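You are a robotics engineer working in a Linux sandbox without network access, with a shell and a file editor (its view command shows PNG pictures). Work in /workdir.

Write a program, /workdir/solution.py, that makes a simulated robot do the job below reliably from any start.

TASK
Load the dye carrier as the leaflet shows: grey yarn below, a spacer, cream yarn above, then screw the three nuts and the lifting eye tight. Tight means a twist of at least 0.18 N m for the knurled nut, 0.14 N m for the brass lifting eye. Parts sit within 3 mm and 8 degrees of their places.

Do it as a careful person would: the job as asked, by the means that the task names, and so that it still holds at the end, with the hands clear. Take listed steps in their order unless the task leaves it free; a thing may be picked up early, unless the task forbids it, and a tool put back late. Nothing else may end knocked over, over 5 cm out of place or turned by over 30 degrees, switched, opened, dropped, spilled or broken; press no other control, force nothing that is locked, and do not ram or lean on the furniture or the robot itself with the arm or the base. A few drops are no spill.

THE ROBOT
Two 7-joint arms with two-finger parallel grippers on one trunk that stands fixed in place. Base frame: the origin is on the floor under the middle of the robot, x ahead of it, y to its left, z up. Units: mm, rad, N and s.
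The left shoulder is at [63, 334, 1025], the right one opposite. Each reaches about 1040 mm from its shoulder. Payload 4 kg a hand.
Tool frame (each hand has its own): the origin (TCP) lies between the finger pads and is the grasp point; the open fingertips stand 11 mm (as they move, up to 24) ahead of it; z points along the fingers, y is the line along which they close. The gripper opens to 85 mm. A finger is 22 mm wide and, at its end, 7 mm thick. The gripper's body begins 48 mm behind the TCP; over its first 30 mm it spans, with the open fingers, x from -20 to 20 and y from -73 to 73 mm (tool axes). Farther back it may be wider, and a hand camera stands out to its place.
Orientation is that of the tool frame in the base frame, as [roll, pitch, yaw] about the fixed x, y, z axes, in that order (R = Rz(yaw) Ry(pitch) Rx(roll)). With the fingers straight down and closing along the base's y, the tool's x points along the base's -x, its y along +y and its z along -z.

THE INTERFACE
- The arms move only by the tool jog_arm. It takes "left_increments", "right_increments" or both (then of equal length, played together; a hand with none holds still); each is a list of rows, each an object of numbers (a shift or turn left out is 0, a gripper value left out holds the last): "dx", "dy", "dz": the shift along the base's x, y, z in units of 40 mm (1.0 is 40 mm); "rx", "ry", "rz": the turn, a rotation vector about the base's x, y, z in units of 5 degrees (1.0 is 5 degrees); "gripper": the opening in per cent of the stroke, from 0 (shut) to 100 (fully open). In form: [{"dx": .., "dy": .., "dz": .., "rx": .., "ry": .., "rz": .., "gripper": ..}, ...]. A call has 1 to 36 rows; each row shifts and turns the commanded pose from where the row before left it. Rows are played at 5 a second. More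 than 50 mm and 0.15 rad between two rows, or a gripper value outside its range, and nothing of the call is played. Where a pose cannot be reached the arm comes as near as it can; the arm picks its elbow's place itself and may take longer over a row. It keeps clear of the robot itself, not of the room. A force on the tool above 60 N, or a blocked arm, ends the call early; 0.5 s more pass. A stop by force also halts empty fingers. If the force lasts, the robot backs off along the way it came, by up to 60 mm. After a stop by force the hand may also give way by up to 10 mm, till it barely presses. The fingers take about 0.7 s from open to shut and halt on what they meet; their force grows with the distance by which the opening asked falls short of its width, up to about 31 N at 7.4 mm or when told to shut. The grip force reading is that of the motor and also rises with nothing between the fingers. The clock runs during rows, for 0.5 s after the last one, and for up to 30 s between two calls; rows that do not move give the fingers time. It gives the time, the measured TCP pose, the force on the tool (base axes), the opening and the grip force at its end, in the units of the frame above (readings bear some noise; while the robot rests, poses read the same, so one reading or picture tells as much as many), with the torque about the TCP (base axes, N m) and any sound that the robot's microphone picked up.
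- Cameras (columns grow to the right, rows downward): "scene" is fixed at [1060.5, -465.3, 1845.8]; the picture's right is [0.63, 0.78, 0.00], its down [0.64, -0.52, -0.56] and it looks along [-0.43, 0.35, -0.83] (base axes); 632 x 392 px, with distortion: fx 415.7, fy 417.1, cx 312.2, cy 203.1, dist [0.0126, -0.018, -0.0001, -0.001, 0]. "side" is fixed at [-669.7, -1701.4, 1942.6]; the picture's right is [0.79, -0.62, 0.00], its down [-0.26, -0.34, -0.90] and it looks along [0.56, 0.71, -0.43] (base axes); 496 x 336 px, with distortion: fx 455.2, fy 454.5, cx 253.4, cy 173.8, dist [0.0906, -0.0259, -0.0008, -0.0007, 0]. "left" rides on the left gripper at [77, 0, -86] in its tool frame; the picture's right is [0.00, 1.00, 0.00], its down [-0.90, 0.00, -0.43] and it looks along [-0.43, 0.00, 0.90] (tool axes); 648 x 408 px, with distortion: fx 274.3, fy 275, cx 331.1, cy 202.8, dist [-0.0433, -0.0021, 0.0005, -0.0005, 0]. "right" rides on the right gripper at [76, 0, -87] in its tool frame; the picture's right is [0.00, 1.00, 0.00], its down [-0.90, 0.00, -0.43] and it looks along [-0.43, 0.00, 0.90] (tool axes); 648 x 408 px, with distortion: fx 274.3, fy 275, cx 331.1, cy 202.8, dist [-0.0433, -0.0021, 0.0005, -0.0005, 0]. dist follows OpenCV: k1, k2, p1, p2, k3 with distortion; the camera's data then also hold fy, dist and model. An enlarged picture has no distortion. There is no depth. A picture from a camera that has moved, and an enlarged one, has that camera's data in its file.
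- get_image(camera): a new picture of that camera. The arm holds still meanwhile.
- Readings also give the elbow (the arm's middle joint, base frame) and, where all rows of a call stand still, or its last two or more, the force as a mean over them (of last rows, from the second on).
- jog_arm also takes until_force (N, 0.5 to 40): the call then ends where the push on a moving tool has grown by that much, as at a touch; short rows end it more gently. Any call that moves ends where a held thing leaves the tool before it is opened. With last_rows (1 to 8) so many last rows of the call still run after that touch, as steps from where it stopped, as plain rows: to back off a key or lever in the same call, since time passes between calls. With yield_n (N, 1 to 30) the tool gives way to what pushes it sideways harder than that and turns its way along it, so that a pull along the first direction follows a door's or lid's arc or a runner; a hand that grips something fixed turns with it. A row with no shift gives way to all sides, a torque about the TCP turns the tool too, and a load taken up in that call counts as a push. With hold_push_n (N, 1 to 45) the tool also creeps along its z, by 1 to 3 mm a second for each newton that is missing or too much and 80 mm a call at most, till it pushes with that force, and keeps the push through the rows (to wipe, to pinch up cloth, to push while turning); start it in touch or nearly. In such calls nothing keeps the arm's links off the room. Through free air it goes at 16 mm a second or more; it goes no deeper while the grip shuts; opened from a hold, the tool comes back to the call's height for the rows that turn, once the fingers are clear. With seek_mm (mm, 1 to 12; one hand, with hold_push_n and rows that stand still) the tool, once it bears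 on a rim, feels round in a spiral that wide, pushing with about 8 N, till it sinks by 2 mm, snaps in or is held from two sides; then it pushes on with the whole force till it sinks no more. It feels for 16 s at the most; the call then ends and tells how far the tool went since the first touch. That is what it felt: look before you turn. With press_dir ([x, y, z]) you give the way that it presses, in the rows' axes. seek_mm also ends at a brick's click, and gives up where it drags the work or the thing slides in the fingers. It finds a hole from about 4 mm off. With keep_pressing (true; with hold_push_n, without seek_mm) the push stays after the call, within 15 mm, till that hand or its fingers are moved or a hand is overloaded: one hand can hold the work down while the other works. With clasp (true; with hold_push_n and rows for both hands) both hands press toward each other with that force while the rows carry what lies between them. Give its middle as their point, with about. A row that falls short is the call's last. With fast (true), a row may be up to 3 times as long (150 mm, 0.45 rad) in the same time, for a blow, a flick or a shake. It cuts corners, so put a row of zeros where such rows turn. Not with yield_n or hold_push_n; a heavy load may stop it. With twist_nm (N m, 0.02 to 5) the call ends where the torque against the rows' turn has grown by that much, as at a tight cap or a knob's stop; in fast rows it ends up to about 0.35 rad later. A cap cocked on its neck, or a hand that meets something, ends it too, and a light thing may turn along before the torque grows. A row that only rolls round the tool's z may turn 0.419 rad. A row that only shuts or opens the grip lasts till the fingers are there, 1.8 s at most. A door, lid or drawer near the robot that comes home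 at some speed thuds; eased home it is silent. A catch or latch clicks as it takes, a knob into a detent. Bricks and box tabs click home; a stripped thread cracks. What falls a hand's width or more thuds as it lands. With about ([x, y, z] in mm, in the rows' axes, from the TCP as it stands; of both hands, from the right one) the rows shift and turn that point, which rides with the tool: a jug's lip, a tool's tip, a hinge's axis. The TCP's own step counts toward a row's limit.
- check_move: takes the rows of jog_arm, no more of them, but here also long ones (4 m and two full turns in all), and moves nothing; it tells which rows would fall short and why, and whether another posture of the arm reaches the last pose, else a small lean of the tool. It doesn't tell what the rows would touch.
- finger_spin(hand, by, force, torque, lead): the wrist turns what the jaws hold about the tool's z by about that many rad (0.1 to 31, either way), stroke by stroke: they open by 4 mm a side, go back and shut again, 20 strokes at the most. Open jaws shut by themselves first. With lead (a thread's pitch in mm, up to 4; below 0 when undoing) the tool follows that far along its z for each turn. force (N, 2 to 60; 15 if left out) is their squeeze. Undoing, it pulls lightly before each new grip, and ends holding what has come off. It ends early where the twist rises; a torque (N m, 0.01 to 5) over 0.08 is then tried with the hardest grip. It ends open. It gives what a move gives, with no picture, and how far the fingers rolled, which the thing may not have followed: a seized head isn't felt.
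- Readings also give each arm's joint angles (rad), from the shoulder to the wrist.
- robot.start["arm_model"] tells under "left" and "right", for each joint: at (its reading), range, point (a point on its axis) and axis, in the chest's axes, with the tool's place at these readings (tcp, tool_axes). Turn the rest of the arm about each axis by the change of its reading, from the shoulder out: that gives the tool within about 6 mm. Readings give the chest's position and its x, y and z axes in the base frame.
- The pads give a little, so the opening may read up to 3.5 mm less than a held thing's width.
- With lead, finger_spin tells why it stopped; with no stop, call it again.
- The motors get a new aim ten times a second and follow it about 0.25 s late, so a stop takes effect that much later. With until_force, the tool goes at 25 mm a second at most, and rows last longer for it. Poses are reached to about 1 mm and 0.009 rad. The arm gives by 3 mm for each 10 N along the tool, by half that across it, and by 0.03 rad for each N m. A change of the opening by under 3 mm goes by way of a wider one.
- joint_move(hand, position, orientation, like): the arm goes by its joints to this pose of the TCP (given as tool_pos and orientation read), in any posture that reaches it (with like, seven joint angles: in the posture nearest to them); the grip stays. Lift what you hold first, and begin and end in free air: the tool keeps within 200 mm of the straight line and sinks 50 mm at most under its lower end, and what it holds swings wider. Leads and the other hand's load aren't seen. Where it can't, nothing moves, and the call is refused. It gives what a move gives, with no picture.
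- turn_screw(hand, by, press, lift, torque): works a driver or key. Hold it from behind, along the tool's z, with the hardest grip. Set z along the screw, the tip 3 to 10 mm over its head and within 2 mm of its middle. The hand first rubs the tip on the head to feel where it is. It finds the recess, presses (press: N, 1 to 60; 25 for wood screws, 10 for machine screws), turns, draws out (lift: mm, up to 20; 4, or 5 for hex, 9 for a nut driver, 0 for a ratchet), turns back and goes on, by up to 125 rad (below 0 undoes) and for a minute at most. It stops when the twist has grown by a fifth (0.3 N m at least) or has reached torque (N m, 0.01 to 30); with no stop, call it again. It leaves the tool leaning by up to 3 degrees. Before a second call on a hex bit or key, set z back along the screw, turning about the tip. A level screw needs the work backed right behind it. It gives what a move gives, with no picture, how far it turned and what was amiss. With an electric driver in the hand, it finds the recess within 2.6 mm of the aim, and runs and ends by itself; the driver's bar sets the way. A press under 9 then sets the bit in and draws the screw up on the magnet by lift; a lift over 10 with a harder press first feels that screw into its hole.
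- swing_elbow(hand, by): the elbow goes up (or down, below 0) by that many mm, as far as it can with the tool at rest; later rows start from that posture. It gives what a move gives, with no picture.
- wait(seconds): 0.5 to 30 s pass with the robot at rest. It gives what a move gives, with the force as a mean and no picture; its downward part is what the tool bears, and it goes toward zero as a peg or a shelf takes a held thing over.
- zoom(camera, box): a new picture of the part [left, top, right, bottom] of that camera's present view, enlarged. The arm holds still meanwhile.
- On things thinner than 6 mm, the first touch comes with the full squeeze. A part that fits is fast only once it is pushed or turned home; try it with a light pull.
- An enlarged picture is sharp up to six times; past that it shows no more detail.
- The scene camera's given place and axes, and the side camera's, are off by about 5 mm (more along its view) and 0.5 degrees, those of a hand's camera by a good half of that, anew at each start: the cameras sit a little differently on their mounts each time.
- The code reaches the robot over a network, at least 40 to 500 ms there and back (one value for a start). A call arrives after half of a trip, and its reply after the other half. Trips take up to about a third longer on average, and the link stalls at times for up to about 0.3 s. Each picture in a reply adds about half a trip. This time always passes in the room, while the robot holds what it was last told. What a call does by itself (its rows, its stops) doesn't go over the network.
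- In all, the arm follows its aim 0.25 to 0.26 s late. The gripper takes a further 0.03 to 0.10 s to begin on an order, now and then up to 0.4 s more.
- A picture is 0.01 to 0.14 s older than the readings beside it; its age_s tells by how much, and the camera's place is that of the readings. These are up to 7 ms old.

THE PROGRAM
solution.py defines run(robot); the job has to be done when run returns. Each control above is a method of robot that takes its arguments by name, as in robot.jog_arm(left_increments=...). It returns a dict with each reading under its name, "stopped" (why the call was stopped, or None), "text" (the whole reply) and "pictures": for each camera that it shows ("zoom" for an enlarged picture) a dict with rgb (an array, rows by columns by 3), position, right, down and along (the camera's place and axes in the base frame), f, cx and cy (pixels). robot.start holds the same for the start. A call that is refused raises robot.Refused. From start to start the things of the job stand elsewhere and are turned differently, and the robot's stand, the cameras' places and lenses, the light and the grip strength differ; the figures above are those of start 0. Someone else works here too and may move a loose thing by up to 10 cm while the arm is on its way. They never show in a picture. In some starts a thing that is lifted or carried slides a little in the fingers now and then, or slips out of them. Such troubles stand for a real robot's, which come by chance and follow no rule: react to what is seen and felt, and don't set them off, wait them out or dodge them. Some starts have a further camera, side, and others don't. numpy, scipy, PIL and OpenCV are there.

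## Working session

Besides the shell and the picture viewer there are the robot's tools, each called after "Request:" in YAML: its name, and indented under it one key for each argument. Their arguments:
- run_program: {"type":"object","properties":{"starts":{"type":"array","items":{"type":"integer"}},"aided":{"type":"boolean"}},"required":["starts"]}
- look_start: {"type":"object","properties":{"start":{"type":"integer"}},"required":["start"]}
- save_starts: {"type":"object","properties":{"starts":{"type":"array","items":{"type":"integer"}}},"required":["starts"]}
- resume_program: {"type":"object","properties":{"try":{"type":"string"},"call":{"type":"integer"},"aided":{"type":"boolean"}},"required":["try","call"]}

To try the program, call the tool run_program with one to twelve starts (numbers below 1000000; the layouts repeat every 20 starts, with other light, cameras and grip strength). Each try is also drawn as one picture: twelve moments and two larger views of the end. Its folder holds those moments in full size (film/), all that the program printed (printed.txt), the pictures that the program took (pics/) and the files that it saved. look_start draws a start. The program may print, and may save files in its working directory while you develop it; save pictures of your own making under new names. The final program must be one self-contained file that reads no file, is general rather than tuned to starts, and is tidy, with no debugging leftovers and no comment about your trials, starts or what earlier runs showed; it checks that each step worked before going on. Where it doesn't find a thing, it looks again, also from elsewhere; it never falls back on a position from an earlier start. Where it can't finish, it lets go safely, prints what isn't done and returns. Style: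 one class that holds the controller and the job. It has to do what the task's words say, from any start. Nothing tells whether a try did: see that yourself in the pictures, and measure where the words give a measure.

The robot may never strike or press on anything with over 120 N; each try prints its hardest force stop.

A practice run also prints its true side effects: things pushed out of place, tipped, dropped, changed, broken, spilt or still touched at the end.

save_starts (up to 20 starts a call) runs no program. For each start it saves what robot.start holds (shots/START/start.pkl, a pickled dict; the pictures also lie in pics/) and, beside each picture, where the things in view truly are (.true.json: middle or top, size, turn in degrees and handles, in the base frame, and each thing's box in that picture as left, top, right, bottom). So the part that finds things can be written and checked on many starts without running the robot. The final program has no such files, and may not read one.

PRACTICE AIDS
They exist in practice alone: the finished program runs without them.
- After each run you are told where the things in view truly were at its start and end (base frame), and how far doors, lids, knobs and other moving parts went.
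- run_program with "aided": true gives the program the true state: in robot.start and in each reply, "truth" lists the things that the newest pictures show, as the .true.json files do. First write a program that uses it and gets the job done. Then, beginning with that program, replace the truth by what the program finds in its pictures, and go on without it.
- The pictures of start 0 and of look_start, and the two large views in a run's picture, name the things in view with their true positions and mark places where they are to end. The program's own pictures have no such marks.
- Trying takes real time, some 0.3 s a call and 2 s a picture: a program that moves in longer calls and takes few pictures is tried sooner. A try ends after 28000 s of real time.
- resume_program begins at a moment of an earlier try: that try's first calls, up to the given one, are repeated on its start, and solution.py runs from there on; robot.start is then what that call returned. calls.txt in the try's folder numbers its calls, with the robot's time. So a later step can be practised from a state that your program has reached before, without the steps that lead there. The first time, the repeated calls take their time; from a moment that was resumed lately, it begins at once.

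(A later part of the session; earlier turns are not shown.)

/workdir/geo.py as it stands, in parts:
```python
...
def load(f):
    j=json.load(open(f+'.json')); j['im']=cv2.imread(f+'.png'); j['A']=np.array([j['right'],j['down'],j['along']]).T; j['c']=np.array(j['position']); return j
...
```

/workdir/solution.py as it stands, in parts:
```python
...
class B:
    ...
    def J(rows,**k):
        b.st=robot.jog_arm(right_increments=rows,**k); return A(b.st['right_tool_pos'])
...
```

```bash
mkdir -p /workdir/src && cd /workdir && cat > src/a_head.py <<'E'
"""Loads the dye carrier: grey yarn, spacers, cream yarn, three nuts and the lifting eye.

Lengths are in mm and angles in degrees. A pose is (x, y, z, yaw, tilt, roll) of the TCP: at
zero angles the fingers point down and the hand's camera is on the side away from the robot;
tilt leans the fingers toward the camera's side, about the line along which they close.
"""
import itertools
from types import SimpleNamespace as Record

import cv2
import numpy as np
from scipy.optimize import least_squares
from scipy.spatial.transform import Rotation

HANDS = {'left': 1, 'right': -1}
UP = np.array([0.0, 0.0, 1.0])
UPPER_ARM, FOREARM, WRIST_TO_TCP, REACH = 420.8, 314.4, 309.5, 722.0
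POSTURE = [0.0, 0.15, 0.0, 1.3, 0.0, 1.5, 0.0]
GIVE = np.array([0.15, 0.15, 0.3])  # mm per N along the tool's axes

# Heights on the carrier count from the table top.
PLATE_RADIUS, PLATE_TOP = 82.0, 24.0
SPINDLE_CIRCLE, SPINDLE_TIP, POST_TIP = 50.0, 145.0, 178.0
POST = 3  # the spindles are rods 0 to 2
PITCH = 1.25

# width: between the pads; grip: height of the fingertips over the part's foot; seat: height of
# the foot when the part is home; rest: the same where it only sits on the start of its thread.
KINDS = {
    'grey': Record(name='grey yarn', radius=25.5, height=48, width=51, grip=32, seat=24, rest=24),
    'spacer': Record(name='spacer', radius=19, height=12, width=38, grip=2.5, seat=72, rest=72),
    'cream': Record(name='cream yarn', radius=25.5, height=48, width=51, grip=32, seat=84, rest=84),
    'nut': Record(name='nut', radius=19, height=18, width=29, grip=6, seat=132, rest=139.4),
    'eye': Record(name='lifting eye', radius=17, height=50, width=26, grip=5, seat=166.5, rest=174),
}
TWIST = {'nut': 0.30, 'eye': 0.26}  # N m, with a margin over what counts as tight


def axes(pose):
    """The tool's axes, as columns, for one pose or many."""
    angles = np.asarray(pose, float)[..., 3:] * [1, -1, 1]
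    return Rotation.from_euler('ZYZ', angles, degrees=True).as_matrix() * [1, -1, -1]


def heading(angle):
    """Level unit vectors that point in the given directions."""
    angle = np.radians(angle)
    return np.stack([np.cos(angle), np.sin(angle), np.zeros_like(angle)], -1)


def bearing(vector):
    return np.degrees(np.arctan2(vector[..., 1], vector[..., 0]))


def wrap(angle, period=360):
    return (angle + period / 2) % period - period / 2


def unit(vector):
    return vector / np.maximum(np.linalg.norm(vector, axis=-1, keepdims=True), 1e-9)


def fingertip(opening):
    """How far the fingertips stand ahead of the TCP."""
    return np.sqrt(57.5 ** 2 - (opening / 2 - 5.7) ** 2) - 33


def raised(pose, by):
    return pose + np.array([0, 0, by, 0, 0, 0])


def between(start, end, step=40.0, turn=8.0):
    """Evenly spaced poses after start, up to and including end."""
    change = end - start
    count = max(np.linalg.norm(change[:3]) / step, np.hypot(change[4], abs(change[3]) + abs(change[5])) / turn)
    return np.linspace(start, end, int(np.ceil(count - 1e-6)) + 1 if count > 1 else 2)[1:]


class CarrierLoader:
    """Drives both arms, finds the parts with the hand cameras and loads the carrier."""

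    def __init__(self, robot):
        self.robot = robot
        self.state = robot.start
        self.random = np.random.default_rng(0)
        chest = np.array(robot.start['chest position'])
        self.shoulder = {hand: chest + [*robot.start['arm_model'][hand]['point'][0][:2], 0] for hand in HANDS}
        self.aim = {hand: self.measured(hand) for hand in HANDS}
        self.pose = {}
        self.held = {hand: None for hand in HANDS}
        self.mount = {hand: np.zeros(6) for hand in HANDS}
        self.table = 850.0
        self.carrier = None
        self.easel = np.zeros((0, 4))
        self.clutter = np.zeros((0, 4))
        self.parts = []
        self.loaded = [[], [], [], []]
        self.tight = set()

E
cat > src/b_arms.py <<'E'
    # ---------------------------------------------------------------- arms

    def reading(self, hand, name):
        return np.array(self.state[f'{hand}_{name}'], float)

    def measured(self, hand):
        turn = Rotation.from_euler('xyz', self.reading(hand, 'orientation'))
        return self.reading(hand, 'tool_pos'), turn.as_matrix()

    def opening(self, hand):
        return float(self.reading(hand, 'gripper_width'))

    def rows(self, hand, steps, limit):
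        """Turns poses, openings and pauses (None) into rows; also gives the aim after each."""
        place, frame = self.aim[hand]
        rows, aims = [], []
        for step in steps:
            if step is None or np.ndim(step) == 0:
                rows.append({'dx': 0.0} if step is None else {'gripper': float(np.clip(step / 0.85, 0, 100))})
                aims.append((place, frame))
                continue
            turn = Rotation.from_matrix(axes(step) @ frame.T).as_rotvec()
            count = int(max(np.linalg.norm(step[:3] - place) / 48, np.linalg.norm(turn) / limit)) + 1
            for left in range(count, 0, -1):
                shift = np.round((step[:3] - place) / left, 1)
                place, frame = place + shift, Rotation.from_rotvec(turn / count).as_matrix() @ frame
                values = [*(shift / 40), *(np.degrees(turn) / count / 5)]
                rows.append(dict(zip(('dx', 'dy', 'dz', 'rx', 'ry', 'rz'), map(float, values))))
                aims.append((place, frame))
        return rows, aims

    def play(self, hand, steps, **options):
        """Plays the steps. Returns None, or why they ended early."""
        rows, aims = self.rows(hand, steps, 0.44 if options.get('fast') else 0.148)
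        poses = np.array([self.pose[hand]] + [step for step in steps if np.ndim(step) == 1])
        for first in range(0, len(rows), 36):
            self.state = self.robot.jog_arm(**{f'{hand}_increments': rows[first:first + 36]}, **options)
            place, frame = self.measured(hand)
            why = self.state['stopped'] or ('out of reach' if 'out of reach' in self.state['text'] else None)
            if why:
                off = np.linalg.norm(poses[:, :3] - place, axis=1) + 100 * np.linalg.norm(axes(poses) - frame, axis=(1, 2))
                self.aim[hand] = place, frame
                self.pose[hand] = np.r_[place, poses[off.argmin(), 3:]]
                return why
            self.aim[hand] = aims[first:first + 36][-1]
        self.pose[hand] = poses[-1]
        self.track_aim(hand)
        return None

    def track_aim(self, hand):
        """Draws the remembered aim toward the one that the pose and force readings imply."""
        (place, frame), (aim, aim_frame) = self.measured(hand), self.aim[hand]
        unloaded = place - frame @ (GIVE * (self.reading(hand, 'ft_force') @ frame))
        turn = Rotation.from_matrix(frame @ aim_frame.T).as_rotvec() - 0.03 * self.reading(hand, 'torque')
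        self.aim[hand] = aim + 0.25 * (unloaded - aim), Rotation.from_rotvec(0.25 * turn).as_matrix() @ aim_frame

    def move(self, hand, *poses, **options):
        """Goes in straight lines through the poses."""
        steps, last = [], self.pose[hand]
        for pose in poses:
            steps += [None] * bool(steps) + list(between(last, pose))
            last = pose
        return self.play(hand, steps, **options)

    def grip(self, hand, opening):
        self.play(hand, [opening, None])
        return self.opening(hand)

    def rest_pose(self, hand):
        return np.array([340, HANDS[hand] * 390, self.table + 370, 0, 10, 0], float)

    def reset_posture(self, hand):
        """Lifts the hand and brings it to rest with the elbow up and the wrist in mid-range."""
        place, frame = self.aim[hand] = self.measured(hand)
        rest = self.rest_pose(hand)
        shift = np.r_[min(0, 420 - place[0]), 0, max(0, rest[2] - place[2])]
        count = int(np.linalg.norm(shift) / 40) + 1
        row = {'dx': shift[0] / count / 40, 'dz': shift[2] / count / 40}
        self.robot.jog_arm(**{f'{hand}_increments': [row] * count})
        orientation = Rotation.from_matrix(axes(rest)).as_euler('xyz').tolist()
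        self.state = self.robot.joint_move(hand=hand, position=rest[:3].tolist(), orientation=orientation, like=POSTURE)
        self.aim[hand], self.pose[hand] = self.measured(hand), rest

    def take_turn(self, hand):
        """Sends the other hand to rest so that this one has the table to itself."""
        for other in HANDS:
            if other != hand and np.abs(self.pose[other] - self.rest_pose(other)).max() > 5:
                self.travel(other, self.rest_pose(other))

    def travel(self, hand, goal):
        """Goes to the goal by a free route. Returns False if a held part was lost on the way."""
        for _ in range(3):
            why = self.move(hand, *self.route(hand, goal))
            if self.held[hand] and not self.holds(hand):
                return False
            if not why:
                return True
            if 'out of reach' in why:
                self.reset_posture(hand)
        raise RuntimeError(f'the {hand} arm could not get to where it was needed')

    def holds(self, hand):
        return self.opening(hand) > 6 and self.reading(hand, 'grip_force') > 8

E
cat > src/c_plan.py <<'E'
    # ---------------------------------------------------------------- room to move

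    def rod(self, index):
        """The foot of a spindle, or of the post, at the level of the table."""
        centre = np.r_[self.carrier[:2], self.table]
        return centre if index == POST else centre + SPINDLE_CIRCLE * heading(self.carrier[2] + 120.0 * index)

    def tip(self, index):
        return self.rod(index) + UP * (POST_TIP if index == POST else SPINDLE_TIP)

    @staticmethod
    def drum(foot, radius, height):
        """Small spheres (x, y, z, radius) that outline an upright cylinder."""
        ring = heading(np.linspace(0, 360, int(radius * 0.6) + 2)[1:])
        rims = [foot + ring * (radius - 1) + UP * z for z in np.arange(height - 1, 0, -24)]
        points = np.vstack(rims + [foot + ring[::2] * radius / 2 + UP * (height - 1)])
        return np.c_[points, np.full(len(points), 1.5)]

    def obstacles(self, without=None):
        """All that stands on the table, as spheres; without is a part or a rod's top part to leave out."""
        groups = [self.easel, self.clutter]
        groups += [self.drum(part.foot, part.radius, part.height) for part in self.parts if part is not without]
        if self.carrier is not None:
            groups.append(self.drum(self.rod(POST), PLATE_RADIUS, PLATE_TOP))
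            for index, stack in enumerate(self.loaded):
                tip = self.tip(index)
                groups.append(np.array([[*(tip - UP * z), 4 if z < 14 else 6] for z in range(3, 125, 8)]))
                for kind in stack[:-1] if without == index else stack:
                    size = KINDS[kind]
                    groups.append(self.drum(self.rod(index) + UP * size.seat, size.radius, size.height))
        return np.vstack(groups)

    def clearance(self, hand, poses, opening, spheres):
        """For each pose, about how far the hand, wrist and forearm stay from the spheres."""
        poses = np.atleast_2d(poses)
        frames = axes(poses)
        wrists = poses[:, :3] - WRIST_TO_TCP * frames[:, :, 2]
        low, high = np.minimum(poses[:, :3], wrists).min(0) - 130, np.maximum(poses[:, :3], wrists).max(0) + 130
        tall = spheres[spheres[:, 2] > wrists[:, 2].min() - 110]
        spheres = spheres[((spheres[:, :3] > low) & (spheres[:, :3] < high)).all(1)]
        x, y, z = np.moveaxis((spheres[None, :, :3] - poses[:, None, :3]) @ frames, 2, 0)
        y, half, behind = np.abs(y), opening / 2, fingertip(opening) - z

        def solid(*faces):
            return np.max(faces, axis=0)

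        outer = np.interp(behind, [7, 9, 28, 45, 60, 90], [half + 8, half + 14, half + 15, half + 32, half + 33, 73])
        fingers = solid(np.abs(x) - np.interp(behind, [28, 38], [11, 20]), 0.8 * (y - outer), -behind,
                        np.minimum(half - y, z + 48), -z - 110)
        body = solid(np.hypot(x, y) - np.interp(z, [-150, -120], [49, 43]), z + 80, -z - WRIST_TO_TCP - 50)
        fittings = solid(x - 100, -x - 53, y - 22, z + 80, -z - 140)
        module = solid(x - 82, -x, y - 50, z + 130, -z - 200)
        gaps = (np.min([fingers, body, fittings, module], axis=0) - spheres[:, 3]).min(1, initial=99.0)
        inward = unit(self.shoulder[hand] - wrists)[:, None]
        offsets = tall[None, :, :3] - wrists[:, None]
        along = np.clip((offsets * inward).sum(2, keepdims=True), 0, FOREARM)
        forearm = np.linalg.norm(offsets - along * inward, axis=2) - 48 - tall[:, 3]
        return np.minimum(gaps, forearm.min(1, initial=99.0))

    def slack(self, hand, poses):
        """For each pose, the reach to spare; negative where the arm or wrist cannot take it."""
        poses = np.atleast_2d(poses)
        along = axes(poses)[:, :, 2]
        span = poses[:, :3] - WRIST_TO_TCP * along - self.shoulder[hand]
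        length = np.linalg.norm(span, axis=1)
        cosine = (length ** 2 + FOREARM ** 2 - UPPER_ARM ** 2) / (2 * length * FOREARM)
        rise = (np.arcsin(span[:, 2] / length) - np.arccos(np.clip(cosine, -1, 1)))[:, None]
        forearm = heading(bearing(span)) * np.cos(rise) + UP * np.sin(rise)
        bend = np.degrees(np.arccos(np.clip((forearm * along).sum(1), -1, 1)))
        bend *= np.sign(np.sin(rise[:, 0]) - along[:, 2])
        twist = np.abs(poses[:, 3] + poses[:, 5] - bearing(span))
        return np.min([REACH - length, length - 290, 5 * (112 - bend), 5 * (bend - 15), 3 * (150 - twist)], axis=0)

    def margins(self, hand, poses, spheres):
        """Clearance of the hand and of what it holds, at each pose of a route."""
        gaps = self.clearance(hand, poses, self.opening(hand), spheres)
        lowest = poses[:, 2] - 28
        part = self.held[hand]
        if part:
            feet = poses[:, :3] + axes(poses) @ part.offset
            offsets = spheres[None, :, :3] - feet[:, None]
            apart = np.maximum(np.linalg.norm(offsets[..., :2], axis=2) - part.radius, -offsets[..., 2])
            gaps, lowest = np.minimum(gaps, (apart - spheres[:, 3]).min(1)), np.minimum(lowest, feet[:, 2])
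        return np.minimum(gaps, lowest - self.table - 45)

    def route(self, hand, goal):
        """The shortest of many trial routes that is in reach and keeps clear; its corner poses."""
        start, spheres = self.pose[hand], self.obstacles()
        trials = [[goal]]
        for _ in range(1200):
            scale, corners = self.random.uniform(0.1, 1), []
            shares = np.sort(self.random.choice([0, 0, 0.3, 0.5, 0.7, 1, 1], (2, 2)), axis=0)
            level = max(start[2], goal[2]) + self.random.uniform(-60, 220) * scale
            for way, turn in shares:
                corner = start + (goal - start) * np.repeat([way, turn], 3)
                inward = heading(bearing(self.shoulder[hand] - corner[:3]) + self.random.uniform(-100, 100))
                corner[:3] += inward * max(0, self.random.uniform(-100, 240)) * scale
                corner[2] = level
                corners.append(corner)
            trials.append(corners + [goal])
        trials.sort(key=lambda poses: sum(len(between(a, b, 8, 2)) for a, b in zip([start] + poses, poses)))
        ends = np.array([start, goal])
        end_gaps, least_slack = self.margins(hand, ends, spheres), min(0, self.slack(hand, ends).min() - 3)
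        for wanted in (18, 8):
            for corners in trials:
                poses = np.vstack([between(a, b, 12, 6) for a, b in zip([start] + corners, corners)])
                if self.slack(hand, poses).min() < least_slack:
                    continue
                away = np.linalg.norm(poses[:, None] - ends, axis=2)
                needed = np.minimum(wanted, (end_gaps - 1 + 0.1 * away).min(1))
                if all((self.margins(hand, poses[k::4], spheres) >= needed[k::4]).all() for k in range(min(4, len(poses)))):
                    return corners
        raise RuntimeError(f'no free route for the {hand} arm')

    # ---------------------------------------------------------------- choice of grips

    @staticmethod
    def grip_offset(kind, tilt):
        """Where an upright part's foot lies in the tool frame when it is gripped at this tilt."""
        size, sine = KINDS[kind], np.sin(np.radians(tilt))
        shift = -12 * sine if size.grip < 10 else 0.0
        height = size.grip + (11 - abs(shift)) * abs(sine) * (size.grip < 10)
        return np.array([shift, 0, fingertip(size.width)]) - height * axes([0, 0, 0, 0, tilt, 0])[2]

    @staticmethod
    def pose_for(point, offset, yaw, tilt, roll=0.0):
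        """The pose that brings a point of the tool frame to a point of the base frame."""
        pose = np.array([0, 0, 0, yaw, tilt, roll], float)
        pose[:3] = point - axes(pose) @ offset
        return pose

    def yaws(self, hand, point, step=10):
        ahead = bearing(point - self.shoulder[hand])
        return ahead + np.arange(-140, 141, step), ahead

    @staticmethod
    def strain(slack, gap, turn):
        """The cost of working near the limit of reach, near other things and with a turned wrist."""
        return 0.4 * max(0, 20 - slack) + 2.5 * max(0, 10 - gap) + 0.04 * abs(turn)

    def pick_plan(self, hand, part, tilt):
        """The best way to take the part at this tilt: (cost, pose at the grip), or None."""
        offset, spheres = self.grip_offset(part.kind, tilt), self.obstacles(without=part)
        yaws, ahead = self.yaws(hand, part.foot)
        plans = []
        for yaw in yaws:
            askew = abs(wrap(yaw - part.yaw, 180)) if part.kind == 'eye' else 0
            pose = self.pose_for(part.foot, offset, yaw, tilt)
            poses = np.array([raised(pose, z) for z in (0, 20, 40, self.hover(part.kind))])
            slack = self.slack(hand, poses).min()
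            if slack > 0 and askew < 25:
                gap = self.clearance(hand, poses, KINDS[part.kind].width + 16, spheres).min()
                if gap > 2:
                    plans.append((self.strain(slack, gap, yaw - ahead) + 0.3 * askew, pose))
        return min(plans, key=lambda plan: plan[0], default=None)

    @staticmethod
    def hover(kind):
        """How far over the grip the hand waits, and how far it lifts a part straight up."""
        return 66.0

    def place_plan(self, hand, kind, index, offset, tilt):
        """The best way to put a held part on a rod: (cost, yaw, height of its foot on release), or None."""
        size, spheres, rod = KINDS[kind], self.obstacles(), self.rod(index)
        top = self.tip(index)[2] - self.table + 14
        heights = np.r_[np.arange(size.rest, min(size.rest + 64, top - 20), 4.0), top - 14, top]
        heights = heights if heights[0] == size.rest else np.r_[size.rest, heights]
        yaws, ahead = self.yaws(hand, rod)
        plans = []
        for yaw in yaws:
            poses = np.array([raised(self.pose_for(rod, offset, yaw, tilt), z) for z in heights])
            slack = self.slack(hand, poses[[0, -1]]).min()
            if slack > 0:
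                gaps = self.clearance(hand, poses, size.width + 10, spheres)
                gaps = np.minimum.accumulate(gaps[::-1])[::-1]
                for height, gap in zip(heights[:1 if kind in TWIST else -2], gaps):
                    if gap > 3:
                        drop = height - size.rest
                        plans.append((self.strain(slack, gap + 3, yaw - ahead) + 0.3 * drop + 0.006 * drop ** 2, yaw, height))
        return min(plans, default=None)

    def choose(self, kind, rods):
        """Shares the parts of a kind out among the rods and returns the easiest of those moves."""
        parts = [part for part in self.parts if part.kind == kind]
        best = {}
        for hand, tilt in itertools.product(HANDS, (0, 8, 15, 22, 29, 36, -10, -20)):
            picks = [self.pick_plan(hand, part, tilt) for part in parts]
            for index in rods if any(picks) else ():
                place = self.place_plan(hand, kind, index, self.grip_offset(kind, tilt), tilt)
                for number, pick in enumerate(picks):
                    if pick and place:
                        cost = pick[0] + place[0] + 0.25 * abs(tilt) + 0.02 * self.distance(hand, parts[number].foot)
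                        if cost < best.get((number, index), Record(cost=np.inf)).cost:
                            best[number, index] = Record(cost=cost, hand=hand, part=parts[number], rod=index, pose=pick[1])
        count = min(len(parts), len(rods))
        shares = [[best.get(pair) for pair in zip(numbers, indices)]
                  for numbers in itertools.permutations(range(len(parts)), count)
                  for indices in itertools.combinations(rods, count)]
        share = min(shares, key=lambda moves: sum(move.cost if move else 1000 for move in moves))
        return min(filter(None, share), key=lambda move: move.cost, default=None)

    def distance(self, hand, point):
        return np.linalg.norm((point - self.shoulder[hand])[:2])

    def stroke_plan(self, kind, index, offsets, hands):
        """Hand, tilt and the range of yaw for screwing a part down."""
        size, spheres, rod = KINDS[kind], self.obstacles(without=index), self.rod(index)
        plans = []
        for hand, tilt in itertools.product(hands, (0, 8, 15, 22, 29)):
            yaws, _ = self.yaws(hand, rod, 5)
            poses = np.array([self.pose_for(rod + UP * size.seat, offsets(tilt), yaw, tilt) for yaw in yaws])
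            free = (self.slack(hand, raised(poses, 8)) > 4) & (self.clearance(hand, poses, size.width + 16, spheres) > 4)
            for first in np.flatnonzero(free):
                length = np.argmin(np.r_[free[first:], False])
                span = min(5 * (length - 1), 90 if kind == 'eye' else 180)
                if span >= (90 if kind == 'eye' else 40):
                    middle = first + (length - 1) / 2
                    high = yaws[0] + 5 * middle + span / 2
                    if self.slack(hand, raised(self.pose_for(rod + UP * size.seat, offsets(tilt), high, tilt), 40))[0] > -8:
                        cost = 3000 / span + tilt * 0.5 + 15 * bool(tilt) - 0.01 * length + 6 * (hand != hands[0])
                        plans.append(Record(cost=cost, hand=hand, tilt=tilt, high=high, low=high - span))
        return min(plans, key=lambda plan: plan.cost, default=None)

    @staticmethod
    def easel_spheres(centre, yaw):
        """The leaflet's stand: a board that leans back over a flat base, with ribs behind it."""
        across, back = heading(yaw + 90.0), heading(yaw + 0.0)
        points = []
        for side in np.linspace(-210, 210, 22):
            points += [(side, -96 + 153 * share, 265 * share) for share in np.linspace(0, 1, 17)]
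            points += [(side, depth, -3) for depth in np.linspace(-96, 96, 10) if abs(side) > 200 or depth > 90]
            points += [(side, 96 - 70 * share, 210 * share) for share in np.linspace(0, 1, 9) if 100 < abs(side) < 145]
        points = np.array(points) @ np.array([across, back, UP]) + centre
        return np.c_[points, np.full(len(points), 7.0)]

E
cat > plantest.py <<'E'
import pickle,json,glob,sys,time,numpy as np
src=''.join(open(f'src/{n}.py').read() for n in('a_head','b_arms','c_plan'))
exec(src)
class R: pass
KN={'grey':'grey','cream':'cream','orange':'spacer','knurled':'nut','brass':'eye'}
def layout(s):
    T={}
    for f in glob.glob(f'shots/{s}/pics/*.true.json'):
        for x in json.load(open(f))['things']:
            if 'size' in x: T[(x['name'],tuple(x['centre']))]=x
    try:
        for x in json.load(open(f'runs/008_start{s}/log.json'))['truth']: T[(x['name'],tuple(x['centre']))]=x
    except Exception: pass
    return list(T.values())
if __name__=='__main__':
  for s in map(int,sys.argv[1:]):
    r=R(); r.start=pickle.load(open(f'shots/{s}/start.pkl','rb')); J=CarrierLoader(r); T=layout(s)
    C=[t for t in T if t['name']=='dye carrier']; C=C[0]['centre'] if C else [660,-70]
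    J.carrier=np.array([C[0],C[1],0.]); L=[t for t in T if t['name']=='leaflet']
    l,yaw=(L[0]['centre'],L[0]['yaw']) if L else ([C[0]-50,C[1]+600],-90)
    J.easel=J.easel_spheres(np.array([l[0],l[1],850.]),yaw+90)
    for t in T:
        if t['name'].split()[-1] in('package','spacer','nut','eye'):
            k=KN[t['name'].split()[0]]; J.parts.append(Record(kind=k,foot=np.array([*t['centre'][:2],850.]),yaw=t['yaw'],radius=KINDS[k].radius,height=KINDS[k].height))
    J.pose={h:J.rest_pose(h) for h in HANDS}; t0=time.time(); o=f'{s} {C[:2]}:'; J.state=dict(J.state)
    for k in KINDS:
        rods=[POST] if k=='eye' else [0,1,2]; o+=f' |{k[0]}'
        while rods:
            m=J.choose(k,rods)
            if not m: o+=' NONE'; [J.loaded[i].append(k) for i in rods]; break
            h=m.hand; tilt=m.pose[4]; off=J.grip_offset(k,tilt); J.state[h+'_gripper_width']=KINDS[k].width+16
            for oh in HANDS:
                if oh!=h: J.pose[oh]=J.rest_pose(oh)
            hov=raised(m.pose,J.hover(k)); n1=n2='X'
            try: n1=len(J.route(h,hov))
            except RuntimeError: pass
            J.pose[h]=hov
            J.parts=[p for p in J.parts if p is not m.part]; m.part.offset=off; J.held[h]=m.part; J.state[h+'_gripper_width']=KINDS[k].width
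            c,yaw,z=J.place_plan(h,k,m.rod,off,tilt); g=J.pose_for(J.tip(m.rod)+UP*14,off,yaw,tilt)
            try: n2=len(J.route(h,g))
            except RuntimeError: pass
            J.pose[h]=raised(g,20); J.held[h]=None
            o+=f' {h[0]}{m.rod}t{tilt:.0f}d{z-KINDS[k].rest:.0f}'+('' if 'X' not in(n1,n2) else f'[{n1}{n2}]')
            J.loaded[m.rod].append(k); rods.remove(m.rod)
            if k in TWIST:
                p=J.stroke_plan(k,m.rod,lambda t:J.grip_offset(k,t),[h]+[x for x in HANDS if x!=h])
                o+=f'({p.hand[0]}t{p.tilt},{p.high-p.low:.0f})' if p else '(NONE)'
    print(o,f'{time.time()-t0:.0f}s',flush=True)
E
export OMP_NUM_THREADS=1; python3 plantest.py 0 1 2 3 4 5 6 7 8 9 > /tmp/p1 2>&1 & python3 plantest.py 10 11 12 13 14 15 16 17 18 19 > /tmp/p2 2>&1; wait; cat /tmp/p1 /tmp/p2
```

```text
0 [660.0, -170.0]: |g l1t36d0[X3] r2t29d0 r0t8d36 |s l1t22d4 r2t22d4 r0t8d16 |c r2t0d0 r1t8d0 r0t15d0 |n r2t0d0(rt0,115) r1t0d0(rt0,110) r0t8d0(rt8,95) |e r3t8d0(rt0,90) 40s
1 [660.0, -170.0]: |g r2t29d0 l1t36d0 r0t8d36 |s r1t0d8 r0t8d16 r2t15d4 |c r2t0d0 r0t15d0 r1t22d0 |n r2t0d0(rt0,115) r1t0d0(rt0,110) r0t8d0(rt8,95) |e r3t8d0(rt0,90) 42s
2 [610.0, -120.0]: |g r2t36d0 l1t29d0[X3] r0t-10d36 |s r2t0d8 l1t8d8 r0t8d12 |c r2t0d0 r1t0d0 r0t8d0 |n r2t0d0(rt0,115) r1t8d0(rt0,110) r0t8d0(rt0,115) |e l3t22d0(rt0,90) 44s
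3 [560.0, -70.0]: |g l1t29d0 r2t29d0 r0t0d28 |s l1t0d8 r0t0d8 l2t29d8 |c r2t0d0 r0t0d0 r1t0d0 |n r2t0d0(rt0,110) r0t0d0(rt0,110) r1t0d0(rt0,110) |e r3t0d0(rt0,90) 41s
4 [610.0, -170.0]: |g l1t29d0 r2t29d0 r0t0d28 |s r2t0d8 r0t0d8 l1t15d8 |c r2t0d0 r0t8d0 r1t0d0 |n r0t0d0(rt0,110) r2t0d0(rt0,115) r1t15d0(rt0,115) |e r3t0d0(rt0,90) 48s
5 [610.0, -20.0]: |g l1t29d0 l2t36d0 l0t15d40 |s l1t0d8 r0t8d12 l2t8d8 |c r2t0d0 r1t8d0 r0t15d0 |n r2t0d0(rt0,115) l1t0d0(lt0,110) r0t15d0(rt15,85) |e r3t8d0(rt8,90) 41s
6 [610.0, -20.0]: |g l1t29d0 r2t29d0 l0t15d40 |s l1t0d8 l2t8d8 r0t8d12 |c r2t0d0 r0t15d0 r1t8d0 |n r2t0d0(rt0,115) l1t0d0(lt0,110) r0t15d0(rt15,85) |e r3t8d0(rt8,90) 47s
7 [660, -70]: |g l1t29d0 r2t29d0 r0t15d40 |s r2t0d8 l1t15d4 r0t15d20 |c r2t0d0 r1t8d0 r0t15d0 |n r2t0d0(rt0,115) r1t8d0(lt15,105) r0t15d0(rt15,70) |e r3t8d0(rt8,90) 50s
8 [560.0, -120.0]: |g l1t29d0 l2t36d0 r0t29d0 |s r0t0d8 l1t0d8 r2t8d8 |c r2t0d0 r0t0d0 r1t0d0 |n r1t0d0(rt0,110) r0t0d0(rt0,115) r2t0d0(rt0,115) |e r3t36d0(rt0,90) 53s
9 [610.0, -120.0]: |g l1t29d0 l2t36d0 r0t8d36 |s r0t0d8 r2t15d8 l1t-10d8 |c r1t0d0 r2t0d0 r0t8d0 |n r2t0d0(rt0,115) r1t0d0(rt0,110) r0t8d0(rt0,115) |e r3t8d0(rt0,90) 57s
10 [610.0, -70.0]: |g l1t29d0 l2t36d0 r0t8d36 |s l1t8d8 r2t0d8 r0t8d12 |c r2t0d0 r1t0d0 r0t8d0 |n r2t0d0(rt0,115) r0t8d0(rt8,95) l1t8d0(lt0,115) |e r3t0d0(rt0,90) 37s
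11 [660.0, 30.0]: |g l2t29d0 l1t29d0 l0t15d40 |s l1t8d8 r2t8d8 l0t15d20 |c r2t8d0 r1t22d0 r0t22d16 |n r2t8d0(rt15,115) r1t15d0(lt0,115) r0t22d0(lt22,65) |e r3t22d0(rt22,90) 37s
12 [610.0, -120.0]: |g r2t29d0 l1t29d0 r0t8d36 |s r2t0d8 l1t8d8 r0t0d8 |c r1t0d0 r2t0d0 r0t8d0 |n r2t0d0(rt0,115) r1t0d0(rt0,110) r0t8d0(rt0,115) |e r3t0d0(rt0,90) 39s
13 [610.0, 30.0]: |g l2t36d0 l1t29d0 l0t8d36 |s l1t0d8 l0t8d12 l2t22d4 |c r2t0d0 l1t0d0 r0t15d0 |n r2t0d0(rt0,115) r1t8d0(lt0,115) r0t15d0(lt15,85) |e l3t15d0(lt0,90) 38s
14 [610.0, -70.0]: |g l1t29d0 l2t29d0 r0t8d36 |s l1t8d8 r0t8d12 l2t22d4 |c r2t0d0 r1t0d0 r0t8d0 |n r2t0d0(rt0,115) l1t8d0(lt0,115) r0t15d0(rt8,95) |e r3t8d0(rt0,90) 37s
15 [560.0, -20.0]: |g l1t29d0 l2t36d0 l0t8d36 |s l0t8d12 l1t0d8 r2t8d8 |c r2t0d0 r0t8d0 r1t0d0 |n r2t0d0(rt0,115) l1t0d0(lt0,115) r0t8d0(rt0,110) |e r3t0d0(rt0,90) 44s
16 [560.0, 30.0]: |g l2t36d0 l1t29d0 l0t8d36 |s l0t0d8 l1t0d8 l2t-20d4 |c r2t0d0 r0t8d0 r1t8d0 |n r1t0d0(rt0,110) r2t0d0(rt0,115) l0t0d0(lt0,115) |e l3t0d0(lt0,90) 57s
17 [610.0, -120.0]: |g l1t29d0 r2t36d0 r0t8d36 |s l1t8d8 r2t0d8 r0t0d8 |c r2t0d0 r1t0d0 r0t8d0 |n r1t0d0(rt0,110) r0t8d0(rt0,115) r2t0d0(rt0,115) |e r3t0d0(rt0,90) 52s
18 [610.0, -20.0]: |g l1t29d0 r2t29d0 l0t15d40 |s l1t0d8 r0t8d12 l2t8d8 |c r1t8d0 r2t0d0 r0t15d0 |n r2t0d0(rt0,115) l1t0d0(lt0,110) l0t15d0(rt15,85) |e r3t8d0(rt8,90) 44s
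19 [660.0, -20.0]: |g l1t29d0 l2t36d0 r0t15d44 |s l1t8d8[X3] l2t22d4 r0t15d20 |c r2t8d0 r1t15d0 r0t15d0 |n r2t8d0(rt0,110) l1t8d0(lt8,115) r0t22d0(rt22,65) |e l3t15d0(lt22,90) 62s
```

```bash
cd /workdir && cat > /tmp/dbg.py <<'E'
import sys; sys.path.insert(0,'/workdir')
from plantest import *
for s,k in((0,'grey'),(2,'grey')):
    r=R(); r.start=pickle.load(open(f'shots/{s}/start.pkl','rb')); J=CarrierLoader(r); T=layout(s)
    C=[t for t in T if t['name']=='dye carrier'][0]['centre']
    J.carrier=np.array([C[0],C[1],0.]); L=[t for t in T if t['name']=='leaflet']
    J.easel=J.easel_spheres(np.array([*L[0]['centre'][:2],850.]),L[0]['yaw']+90)
    for t in T:
        if t['name'].split()[-1] in('package','spacer','nut','eye'):
            kk=KN[t['name'].split()[0]]; J.parts.append(Record(kind=kk,foot=np.array([*t['centre'][:2],850.]),yaw=t['yaw'],radius=KINDS[kk].radius,height=KINDS[kk].height))
    J.pose={h:J.rest_pose(h) for h in HANDS}
    m=J.choose(k,[0,1,2]); print(m.hand,m.pose.round(),m.part.foot,L[0]['centre'])
    g=raised(m.pose,66); sp=J.obstacles()
    P=np.vstack([J.pose[m.hand],between(J.pose[m.hand],g,30,10)]); print(J.margins(m.hand,P,sp).round(), J.slack(m.hand,P).round())
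E
python3 /tmp/dbg.py
```

```text
left [776. 157. 899.   7.  36.   0.] [788. 158. 850.] [619.0, 430.0, 983.0]
[ 99.  99.  99.  99.  99.  99.  99.  99.  83.  66.  46.  26.   7.  -6.
 -11. -21. -21. -11.   4.  20.] [ 80. 103. 125. 148. 170. 191. 202. 204. 204. 203. 198. 182. 167. 154.
 142. 132. 124. 117. 112. 109.]
right [686.  42. 899.  31.  36.   0.] [697.  48. 850.] [551.0, 436.0, 983.0]
[99. 99. 99. 99. 99. 99. 99. 99. 99. 99. 98. 80. 61. 42. 21. -1.  1.  7.
 21. 22. 31. 37.] [ 80. 100. 120. 140. 160. 180. 200. 216. 214. 212. 210. 192. 175. 159.
 143. 129. 115. 103.  92.  82.  73.  65.]
```

```bash
cd /workdir && python3 - <<'E'
s=open('src/c_plan.py').read()
s=s.replace("""                inward = heading(bearing(self.shoulder[hand] - corner[:3]) + self.random.uniform(-100, 100))
                corner[:3] += inward * max(0, self.random.uniform(-100, 240)) * scale
                corner[2] = level
""","""                corner[:3] += heading(self.random.uniform(0, 360)) * max(0, self.random.uniform(-100, 260)) * scale
                corner[0], corner[2] = max(corner[0], min(start[0], goal[0]) - 70), level
""").replace("range(1200)","range(2500)")
a=s.index("    def stroke_plan"); b=s.index("    @staticmethod\n    def easel_spheres")
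s=s[:a]+'''    def stroke_offset(self, kind, tilt):
        """Like grip_offset, for screwing: the eye is then held by its ring."""
        if kind == 'eye':
            return np.array([0, 0, fingertip(26) - 7]) - 33 * axes([0, 0, 0, 0, tilt, 0])[2]
        return self.grip_offset(kind, tilt)

    def stroke_plan(self, kind, index, near):
        """Hand, tilt and the range of yaw for screwing a part down; the hand named near is preferred."""
        size, spheres = KINDS[kind], self.obstacles(without=index)
        foot = self.rod(index) + UP * size.seat
        least, most = (110, 110) if kind == 'eye' else (40, 180)
        plans = []
        for hand, tilt in itertools.product(HANDS, (0, 8, 15, 22, 29, 36)):
            yaws, _ = self.yaws(hand, foot, 5)
            poses = np.array([self.pose_for(foot, self.stroke_offset(kind, tilt), yaw, tilt) for yaw in yaws])
            free = (self.slack(hand, raised(poses, 25)) > 0) & (self.clearance(hand, poses, 44, spheres) > 4)
            for first in np.flatnonzero(free):
                length = np.argmin(np.r_[free[first:], False])
                span = min(5 * (length - 1), most)
                if span >= least:
                    high = yaws[first] + 2.5 * (length - 1) + span / 2
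                    cost = 3000 / span + tilt * 0.5 + 15 * bool(tilt) - 0.01 * length + 6 * (hand != near)
                    plans.append(Record(cost=cost, hand=hand, tilt=tilt, high=high, low=high - span))
        return min(plans, key=lambda plan: plan.cost, default=None)

    def viewpoint(self, hand, point, distance, tilt, roll=0.0, yaw=None):
        """A free pose near the one asked for, with the point in front of the fingers."""
        yaw = bearing(point - self.shoulder[hand]) if yaw is None else yaw
        changes = sorted(itertools.product(range(-60, 61, 15), range(0, 50, 5), (0, 30, 60, 120)),
                         key=lambda change: abs(change[0]) / 3 + change[1] + change[2] / 4)
        poses = np.array([self.pose_for(point, np.array([10, 0, distance + back]), yaw + turn, min(60, tilt + lean), roll)
                          for turn, lean, back in changes])
        spheres = self.obstacles()
        for pose in poses[self.slack(hand, poses) > 5]:
            if self.margins(hand, pose[None], spheres)[0] > 20:
                return pose
        return None

'''+s[b:]
s=s.replace('''    @staticmethod
    def hover(kind):
        """How far over the grip the hand waits, and how far it lifts a part straight up."""
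        return 66.0

''','').replace("self.hover(part.kind)","HOVER")
open('src/c_plan.py','w').write(s)
s=open('src/a_head.py').read()
s=s.replace("PITCH = 1.25\n","PITCH = 1.25\nHOVER = 66.0  # how far over its grip the hand waits, and how far it lifts a part straight up\n")
open('src/a_head.py','w').write(s)
s=open('plantest.py').read()
s=s.replace("J.hover(k)","HOVER").replace("J.stroke_plan(k,m.rod,lambda t:J.grip_offset(k,t),[h]+[x for x in HANDS if x!=h])","J.stroke_plan(k,m.rod,h)")
open('plantest.py','w').write(s)
E
cat > src/e_job.py <<'E'
    # ---------------------------------------------------------------- the job

    def pick(self, move):
        """Looks at the part from close by, grips it and lifts it. Returns whether it is in the hand."""
        hand, part, pose = move.hand, move.part, move.pose
        size, tilt = KINDS[part.kind], pose[4]
        self.take_turn(hand)
        self.grip(hand, size.width + 22)
        for _ in range(3):
            self.travel(hand, raised(pose, HOVER))
            before = part.foot.copy()
            if not self.sight(hand, part):
                return False
            pose = self.pose_for(part.foot, self.grip_offset(part.kind, tilt), *pose[3:5])
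            askew = abs(wrap(pose[3] - part.yaw, 180)) if part.kind == 'eye' else 0
            if np.linalg.norm(part.foot - before) < 6 and askew < 30:
                break
            plan = self.pick_plan(hand, part, tilt)
            if not plan:
                return False
            pose = plan[1]
        self.grip(hand, size.width + 16)
        self.move(hand, raised(pose, HOVER - 15))
        self.move(hand, pose, until_force=5)
        if self.pose[hand][2] < pose[2] + 4:
            if abs(self.grip(hand, 0) - size.width) < 4.5 and self.holds(hand):
                place, frame = self.measured(hand)
                part.offset = (part.foot - place) @ frame * [1, 0, 1]
                part.tilt = tilt
                self.parts = [other for other in self.parts if other is not part]
                self.held[hand] = part
                self.move(hand, raised(pose, HOVER))
                return self.holds(hand)
            self.grip(hand, size.width + 16)
        self.move(hand, raised(pose, HOVER))
        return False

    def foot_height(self, hand):
        place, frame = self.measured(hand)
        return (place + frame @ self.held[hand].offset)[2] - self.table

    def line_up(self, hand, index):
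        """Brings the held part over a rod's tip. Returns (yaw, release height), or None."""
        part = self.held[hand]
        for _ in range(4):
            plan = self.place_plan(hand, part.kind, index, part.offset, part.tilt)
            if not plan:
                return None
            tip, offset, tilt = self.tip(index), part.offset, part.tilt
            if not self.travel(hand, self.pose_for(tip + UP * 14, offset, plan[1], tilt)):
                return None
            self.check_carrier(hand)
            if not self.check_hold(hand):
                return None
            if np.linalg.norm(self.tip(index) - tip) + np.linalg.norm(part.offset - offset) < 4 and abs(part.tilt - tilt) < 3:
                return plan[1:]
        return None

    def lower(self, hand, index, yaw, release):
        """Slides the held part down its rod, feeling round where it catches. Returns whether it got there."""
        part, tip = self.held[hand], self.tip(index)[2] - self.table
        threaded = part.kind in TWIST
        centre = self.rod(index)
        pattern = iter(np.vstack([1.8 * heading(np.arange(0, 360, 90.0)), 3.4 * heading(np.arange(45, 405, 60.0))]))
        shift = np.zeros(3)

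        def at(height):
            return self.pose_for(centre + shift + UP * height, part.offset, yaw, part.tilt)

        self.move(hand, at(tip + 5))
        while self.holds(hand):
            self.move(hand, at(release - (4 if threaded else 0)), until_force=4)
            height, push = self.foot_height(hand), self.reading(hand, 'ft_force') * [1, 1, 0]
            self.note('lower', part.kind, round(height, 1), release, shift.round(1), self.reading(hand, 'ft_force'))
            if height < release + (2 if threaded else 4):
                return self.holds(hand)
            step = next(pattern, None)
            if step is None:
                break
            shift = shift + 0.25 * push if np.linalg.norm(push) > 2.5 else step
            self.move(hand, raised(self.pose[hand], 2.5), at(height + 2.5))
        self.move(hand, raised(self.pose[hand], tip + 14 - self.foot_height(hand)))
        return False

    def withdraw(self, hand, index, opening):
        """Opens the fingers and goes straight up until they are over the rod's tip and all on it."""
        self.grip(hand, opening)
        self.held[hand] = None
        top = max([self.tip(index)[2] - self.table] + [KINDS[kind].rest + KINDS[kind].height for kind in self.loaded[index]])
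        pose = self.pose[hand]
        self.move(hand, raised(pose, self.table + top + 30 - pose[2]))

    def put_on(self, hand, index):
        """Puts the held part on a rod. Returns whether it was then seen in its place."""
        part = self.held[hand]
        for _ in range(2):
            plan = self.line_up(hand, index)
            if plan and self.lower(hand, index, *plan):
                self.loaded[index].append(part.kind)
                self.withdraw(hand, index, KINDS[part.kind].width + 10)
                if self.seated(hand, index, KINDS[part.kind].rest):
                    return True
                self.loaded[index].pop()
                return False
            if not self.holds(hand):
                break
        return False

    def turn(self, plan, kind, foot, yaw, step, before=(), after=(), **options):
        """Turns the hand about a rod's axis to the yaw, ending with the gripped part's foot at foot."""
        hand, offset = plan.hand, self.stroke_offset(kind, plan.tilt)
        start = self.pose[hand]
        count = int(abs(yaw - start[3]) / step) + 1
        feet = np.linspace(start[:3] + axes(start) @ offset, foot, count + 1)[1:]
        poses = [self.pose_for(point, offset, angle, plan.tilt)
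                 for point, angle in zip(feet, np.linspace(start[3], yaw, count + 1)[1:])]
        why = self.play(hand, [*before, *poses, *after], **options)
        if self.holds(hand):
            place, frame = self.measured(hand)
            across = unit(frame[:, 1] * [1, 1, 0])
            plan.axis += 0.5 * across * ((place + frame @ offset - plan.axis) @ across)
            self.pose[hand][3] += wrap(bearing(-frame[:, 1]) - 90 - self.pose[hand][3]) if why else 0
        self.note('turn', round(self.pose[hand][3]), plan.axis.round(1), self.reading(hand, 'ft_force'),
                  self.reading(hand, 'torque'), self.opening(hand), self.reading(hand, 'grip_force'), (why or '')[20:70])
        return why

    def screw(self, index, near):
        """Runs the part on top of a rod down its thread and tightens it. Returns whether it is tight."""
        kind = self.loaded[index][-1]
        size, plan = KINDS[kind], self.stroke_plan(kind, index, near)
        if not plan:
            return False
        hand, offset, plan.axis = plan.hand, self.stroke_offset(kind, plan.tilt), self.rod(index)
        self.note('screw', plan)
        low, yaw, squeeze = plan.low, plan.high, size.width - 6.0
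        if kind == 'eye':
            low, squeeze = plan.high - 90, 0
            yaw = plan.high - (plan.high - self.ring_yaw) % 90
        self.take_turn(hand)
        self.grip(hand, 44)
        pose = self.pose_for(plan.axis + UP * size.rest, offset, yaw, plan.tilt)
        self.travel(hand, raised(pose, 25))
        self.move(hand, pose, until_force=5)
        quick = {'step': 22, 'fast': True}
        turned, tight = 0.0, False
        while turned < 9 * 360 and not tight:
            height = max(size.seat, size.rest - PITCH * turned / 360)
            self.turn(plan, kind, plan.axis + UP * height, yaw, before=[44], after=[None, squeeze], **quick)
            if not self.holds(hand) and self.opening(hand) < squeeze + 1.5:
                break
            if kind == 'nut':
                squeeze += np.clip((self.reading(hand, 'grip_force') - 19) / 8, -2, 2)
            pace = quick if plan.tilt == 0 and turned + yaw - low < 4.5 * 360 else {'step': 8}
            sink = PITCH * (yaw - low) / 360 + 0.3
            why = self.turn(plan, kind, plan.axis + UP * (height - sink), low, twist_nm=0.15, **pace)
            turned += yaw - self.pose[hand][3]
            yaw = plan.high
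            if why and 'torque' in why:
                tight = self.tighten(plan, kind, height - sink)
                yaw = plan.high - (plan.high - self.pose[hand][3]) % 90 if kind == 'eye' else yaw
        self.note('screwed', turned, tight)
        self.grip(hand, 44)
        self.move(hand, raised(self.pose[hand], 25))
        return tight and self.seated(hand, index, size.seat)

    def tighten(self, plan, kind, height):
        """Turns on slowly with the hardest grip. Returns whether the wanted twist was felt."""
        hand = plan.hand
        if kind == 'nut':
            self.turn(plan, kind, plan.axis + UP * height, plan.high, step=22, fast=True, before=[44], after=[None, 0])
        why = self.turn(plan, kind, plan.axis + UP * height, self.pose[hand][3] - 17.5, step=0.5, twist_nm=TWIST[kind])
        return bool(why and 'torque' in why) or self.twist(plan) > 0.8 * TWIST[kind]

    def twist(self, plan):
        """The torque that the hand now puts on the screw, as a mean of several readings."""
        total = 0.0
        for _ in range(6):
            self.state = self.robot.wait(seconds=0.5)
            lever = self.measured(plan.hand)[0] - plan.axis
            total += self.reading(plan.hand, 'torque')[2] + np.cross(lever, self.reading(plan.hand, 'ft_force'))[2] / 1000
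        return total / 6

    def load(self, kind):
        """Puts a part of this kind on each rod that is to have one, and screws it down if it has a thread."""
        rods, failures = [POST] if kind == 'eye' else [0, 1, 2], 0
        while rods:
            move = self.choose(kind, rods)
            self.note('move', kind, move and (move.hand, move.rod, move.pose.round(), move.part.foot))
            if move and self.pick(move) and self.put_on(move.hand, move.rod):
                rods.remove(move.rod)
                if kind in TWIST and any(self.screw(move.rod, move.hand) for _ in range(2)):
                    self.tight.add(move.rod)
                continue
            failures += 1
            if failures > 5:
                raise RuntimeError(f'a {KINDS[kind].name} could not be put in its place')
            self.recover(kind)

    def recover(self, kind):
        """Empties the hands and looks over the table anew."""
        for hand in HANDS:
            if self.held[hand] and self.holds(hand):
                raise RuntimeError('put down')
            self.held[hand] = None
        self.survey()

    def run(self):
        try:
            for hand in HANDS:
                self.reset_posture(hand)
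            self.survey()
            self.calibrate()
            for kind in KINDS:
                self.load(kind)
        except (RuntimeError, self.robot.Refused) as error:
            print('Stopped:', error)
        for hand in HANDS:
            self.travel(hand, self.rest_pose(hand))
        print('tight', self.tight)


def run(robot):
    CarrierLoader(robot).run()
E
cat > src/d_stub.py <<'E'
    # ---------------------------------------------------------------- seeing (aided)
    KN={'grey':'grey','cream':'cream','orange':'spacer','knurled':'nut','brass':'eye'}
    def note(self,*a):
        with open('log.txt','a') as f: print(self.state['time_s'],*a,file=f)
    def shoot(self,hand,tag,point=None,radius=None,**extra):
        import json
        if point is None: r=self.robot.get_image(camera=hand)
        else:
            p,R=self.measured(hand); c=p+R@[77,0,-86.]; A=R@np.array([[0,1,0],[-.9028,0,-.43],[-.43,0,.9028]]).T
            q=A.T@(point-c); x=q[:2]/q[2]; x=x*(1-.0433*(x@x)); u=274.3*x[0]+331;v=275*x[1]+203; k=max(radius*274/q[2],30)
            r=self.robot.zoom(camera=hand,box=[int(np.clip(u-k,0,620)),int(np.clip(v-k,0,380)),int(np.clip(u+k,28,648)),int(np.clip(v+k,28,408))])
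        T=[t for t in r.get('truth',[]) if 'size' in t]
        p,R=self.measured(hand)
        with open('pics.jsonl','a') as f:
            print(json.dumps(dict(hand=hand,tag=tag,p=p.tolist(),R=R.tolist(),pose=self.pose[hand].tolist(),opening=self.opening(hand),truth=T,loaded=self.loaded,t=self.state['time_s'],**extra)),file=f)
        return T
    def kindof(self,t): return self.KN.get(t['name'].split()[0]) if t['name'].split()[-1] in('package','spacer','nut','eye') else None
    def note_carrier(self,T):
        for t in T:
            if t['name']=='dye carrier':
                c=np.array([*t['centre'][:2],t['yaw']+90.])
                if self.carrier is not None and np.abs(c-self.carrier).max()>.5: self.note('CARRIER',c)
                self.carrier=c
    def survey(self):
        T={}
        for hand,ys in(('left',(300,30)),('right',(-100,-400))):
            self.take_turn(hand); self.grip(hand,85)
            self.travel(hand,self.rest_pose(hand))
            for x,t,y in((440,24,ys[0]),(600,28,ys[0]),(600,28,ys[1]),(440,24,ys[1])):
                self.move(hand,np.array([x,y,1190,0,t,0.]))
                for q in self.shoot(hand,'survey'): T[q['name']+str(q['centre'])]=q
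        T=list(T.values()); self.note_carrier(T); self.parts=[]
        for t in T:
            k=self.kindof(t)
            if t['name']=='leaflet': self.easel=self.easel_spheres(np.array([*t['centre'][:2],850.]),t['yaw']+90)
            if k and t['foot_top_z'][0]<853 and t['tilt']<10:
                self.parts.append(Record(kind=k,foot=np.array([*t['centre'][:2],850.]),yaw=t['yaw'],radius=KINDS[k].radius,height=KINDS[k].height))
            elif k and (t['tilt']>10 or np.hypot(*(t['centre'][:2]-self.carrier[:2]))>60): self.note('TIPPED',t)
        self.note('survey',len(self.parts))
    def calibrate(self):
        point=self.rod(POST)+UP*90
        for hand in('right','left'):
            self.take_turn(hand)
            for tilt,roll,d in((25,-100,150),(15,0,130),(48,0,150),(25,100,150)):
                pose=self.viewpoint(hand,point,d,tilt,roll); self.note('view',hand,None if pose is None else pose.round())
                if pose is not None: self.travel(hand,pose); self.shoot(hand,'calib',point,110)
    def sight(self,hand,part):
        T=[t for t in self.shoot(hand,'sight',part.foot+UP*part.height*.6,45,kind=part.kind,foot=part.foot.tolist()) if self.kindof(t)==part.kind and t['tilt']<10]
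        T=[t for t in T if np.hypot(*(t['centre'][:2]-part.foot[:2]))<15]
        if not T: self.note('NOT SEEN'); self.shoot(hand,'missing'); return False
        part.foot=np.array([*T[0]['centre'][:2],850.]); part.yaw=T[0]['yaw']; return True
    def check_carrier(self,hand):
        self.note_carrier(self.shoot(hand,'carrier',self.rod(POST)+UP*60,115))
    def check_hold(self,hand):
        part=self.held[hand]; p,R=self.measured(hand); mid=p+R@part.offset+UP*part.height/2
        T=[t for t in self.shoot(hand,'hold',mid+UP*part.height*.2,part.radius+14,kind=part.kind,offset=part.offset.tolist(),tilt=float(part.tilt)) if self.kindof(t)==part.kind]
        T=[t for t in T if np.linalg.norm(t['centre']-mid)<30]
        if not T: self.note('HOLD not in truth'); return self.holds(hand)
        d=(T[0]['centre']-mid)@R; self.note('hold',d.round(1),T[0]['tilt'])
        if np.linalg.norm(d)>1.5: part.offset=part.offset+d*[1,0,1]; self.note('SLID')
        self.ring_yaw=T[0]['yaw']
        return self.holds(hand)
    def seated(self,hand,index,height):
        kind=self.loaded[index][-1]; size=KINDS[kind]; mid=self.rod(index)+UP*(height+size.height/2)
        self.grip(hand,70)
        T=self.shoot(hand,'seated',mid+UP*size.height*.3,50,kind=kind,rod=index,height=height); self.note_carrier(T)
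        T=[t for t in T if self.kindof(t)==kind and np.linalg.norm(t['centre']-mid)<30]
        self.note('seated',[((t['centre']-mid).round(1),t['tilt']) for t in T])
        if T: self.ring_yaw=T[0]['yaw']
        self.check_carrier(hand)
        return True

E
cat src/a_head.py src/b_arms.py src/c_plan.py src/d_stub.py src/e_job.py > solution.py; python3 -c "import solution"
export OMP_NUM_THREADS=1; python3 plantest.py 0 11 > /tmp/p1 2>&1 & python3 plantest.py 2 19 > /tmp/p2 2>&1; wait; cat /tmp/p1 /tmp/p2
```

```text
0 [660.0, -170.0]: |g l1t36d0 r2t29d0 r0t8d36 |s l1t22d4 r2t22d4 r0t8d16 |c r2t0d0 r1t8d0 r0t15d0 |n r2t0d0(rt0,115) r1t0d0(rt0,110) r0t8d0(rt8,90) |e r3t8d0(rt8,110) 50s
11 [660.0, 30.0]: |g l2t29d0 l1t29d0 l0t15d40 |s l1t8d8 r2t8d8 l0t15d20 |c r2t8d0 r1t22d0 r0t22d16 |n r2t8d0(rt8,110) r1t15d0(lt0,115) r0t22d0(lt22,65) |e r3t22d0(rt29,110) 42s
2 [610.0, -120.0]: |g r2t36d0 l1t29d0[X3] r0t-10d36[1X] |s r2t0d8 l1t8d8 r0t8d12 |c r2t0d0 r1t0d0 r0t8d0 |n r2t0d0(rt0,115) r1t8d0(rt0,110) r0t8d0(rt0,110) |e l3t22d0(rt0,110) 55s
19 [660.0, -20.0]: |g l1t29d0 l2t36d0 r0t15d44 |s l1t8d8[X3] l2t22d4 r0t15d20 |c r2t8d0 r1t15d0 r0t15d0 |n r2t8d0(rt0,110) l1t8d0(lt8,110) r0t22d0(rt22,60) |e l3t15d0(lt29,110) 54s
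```

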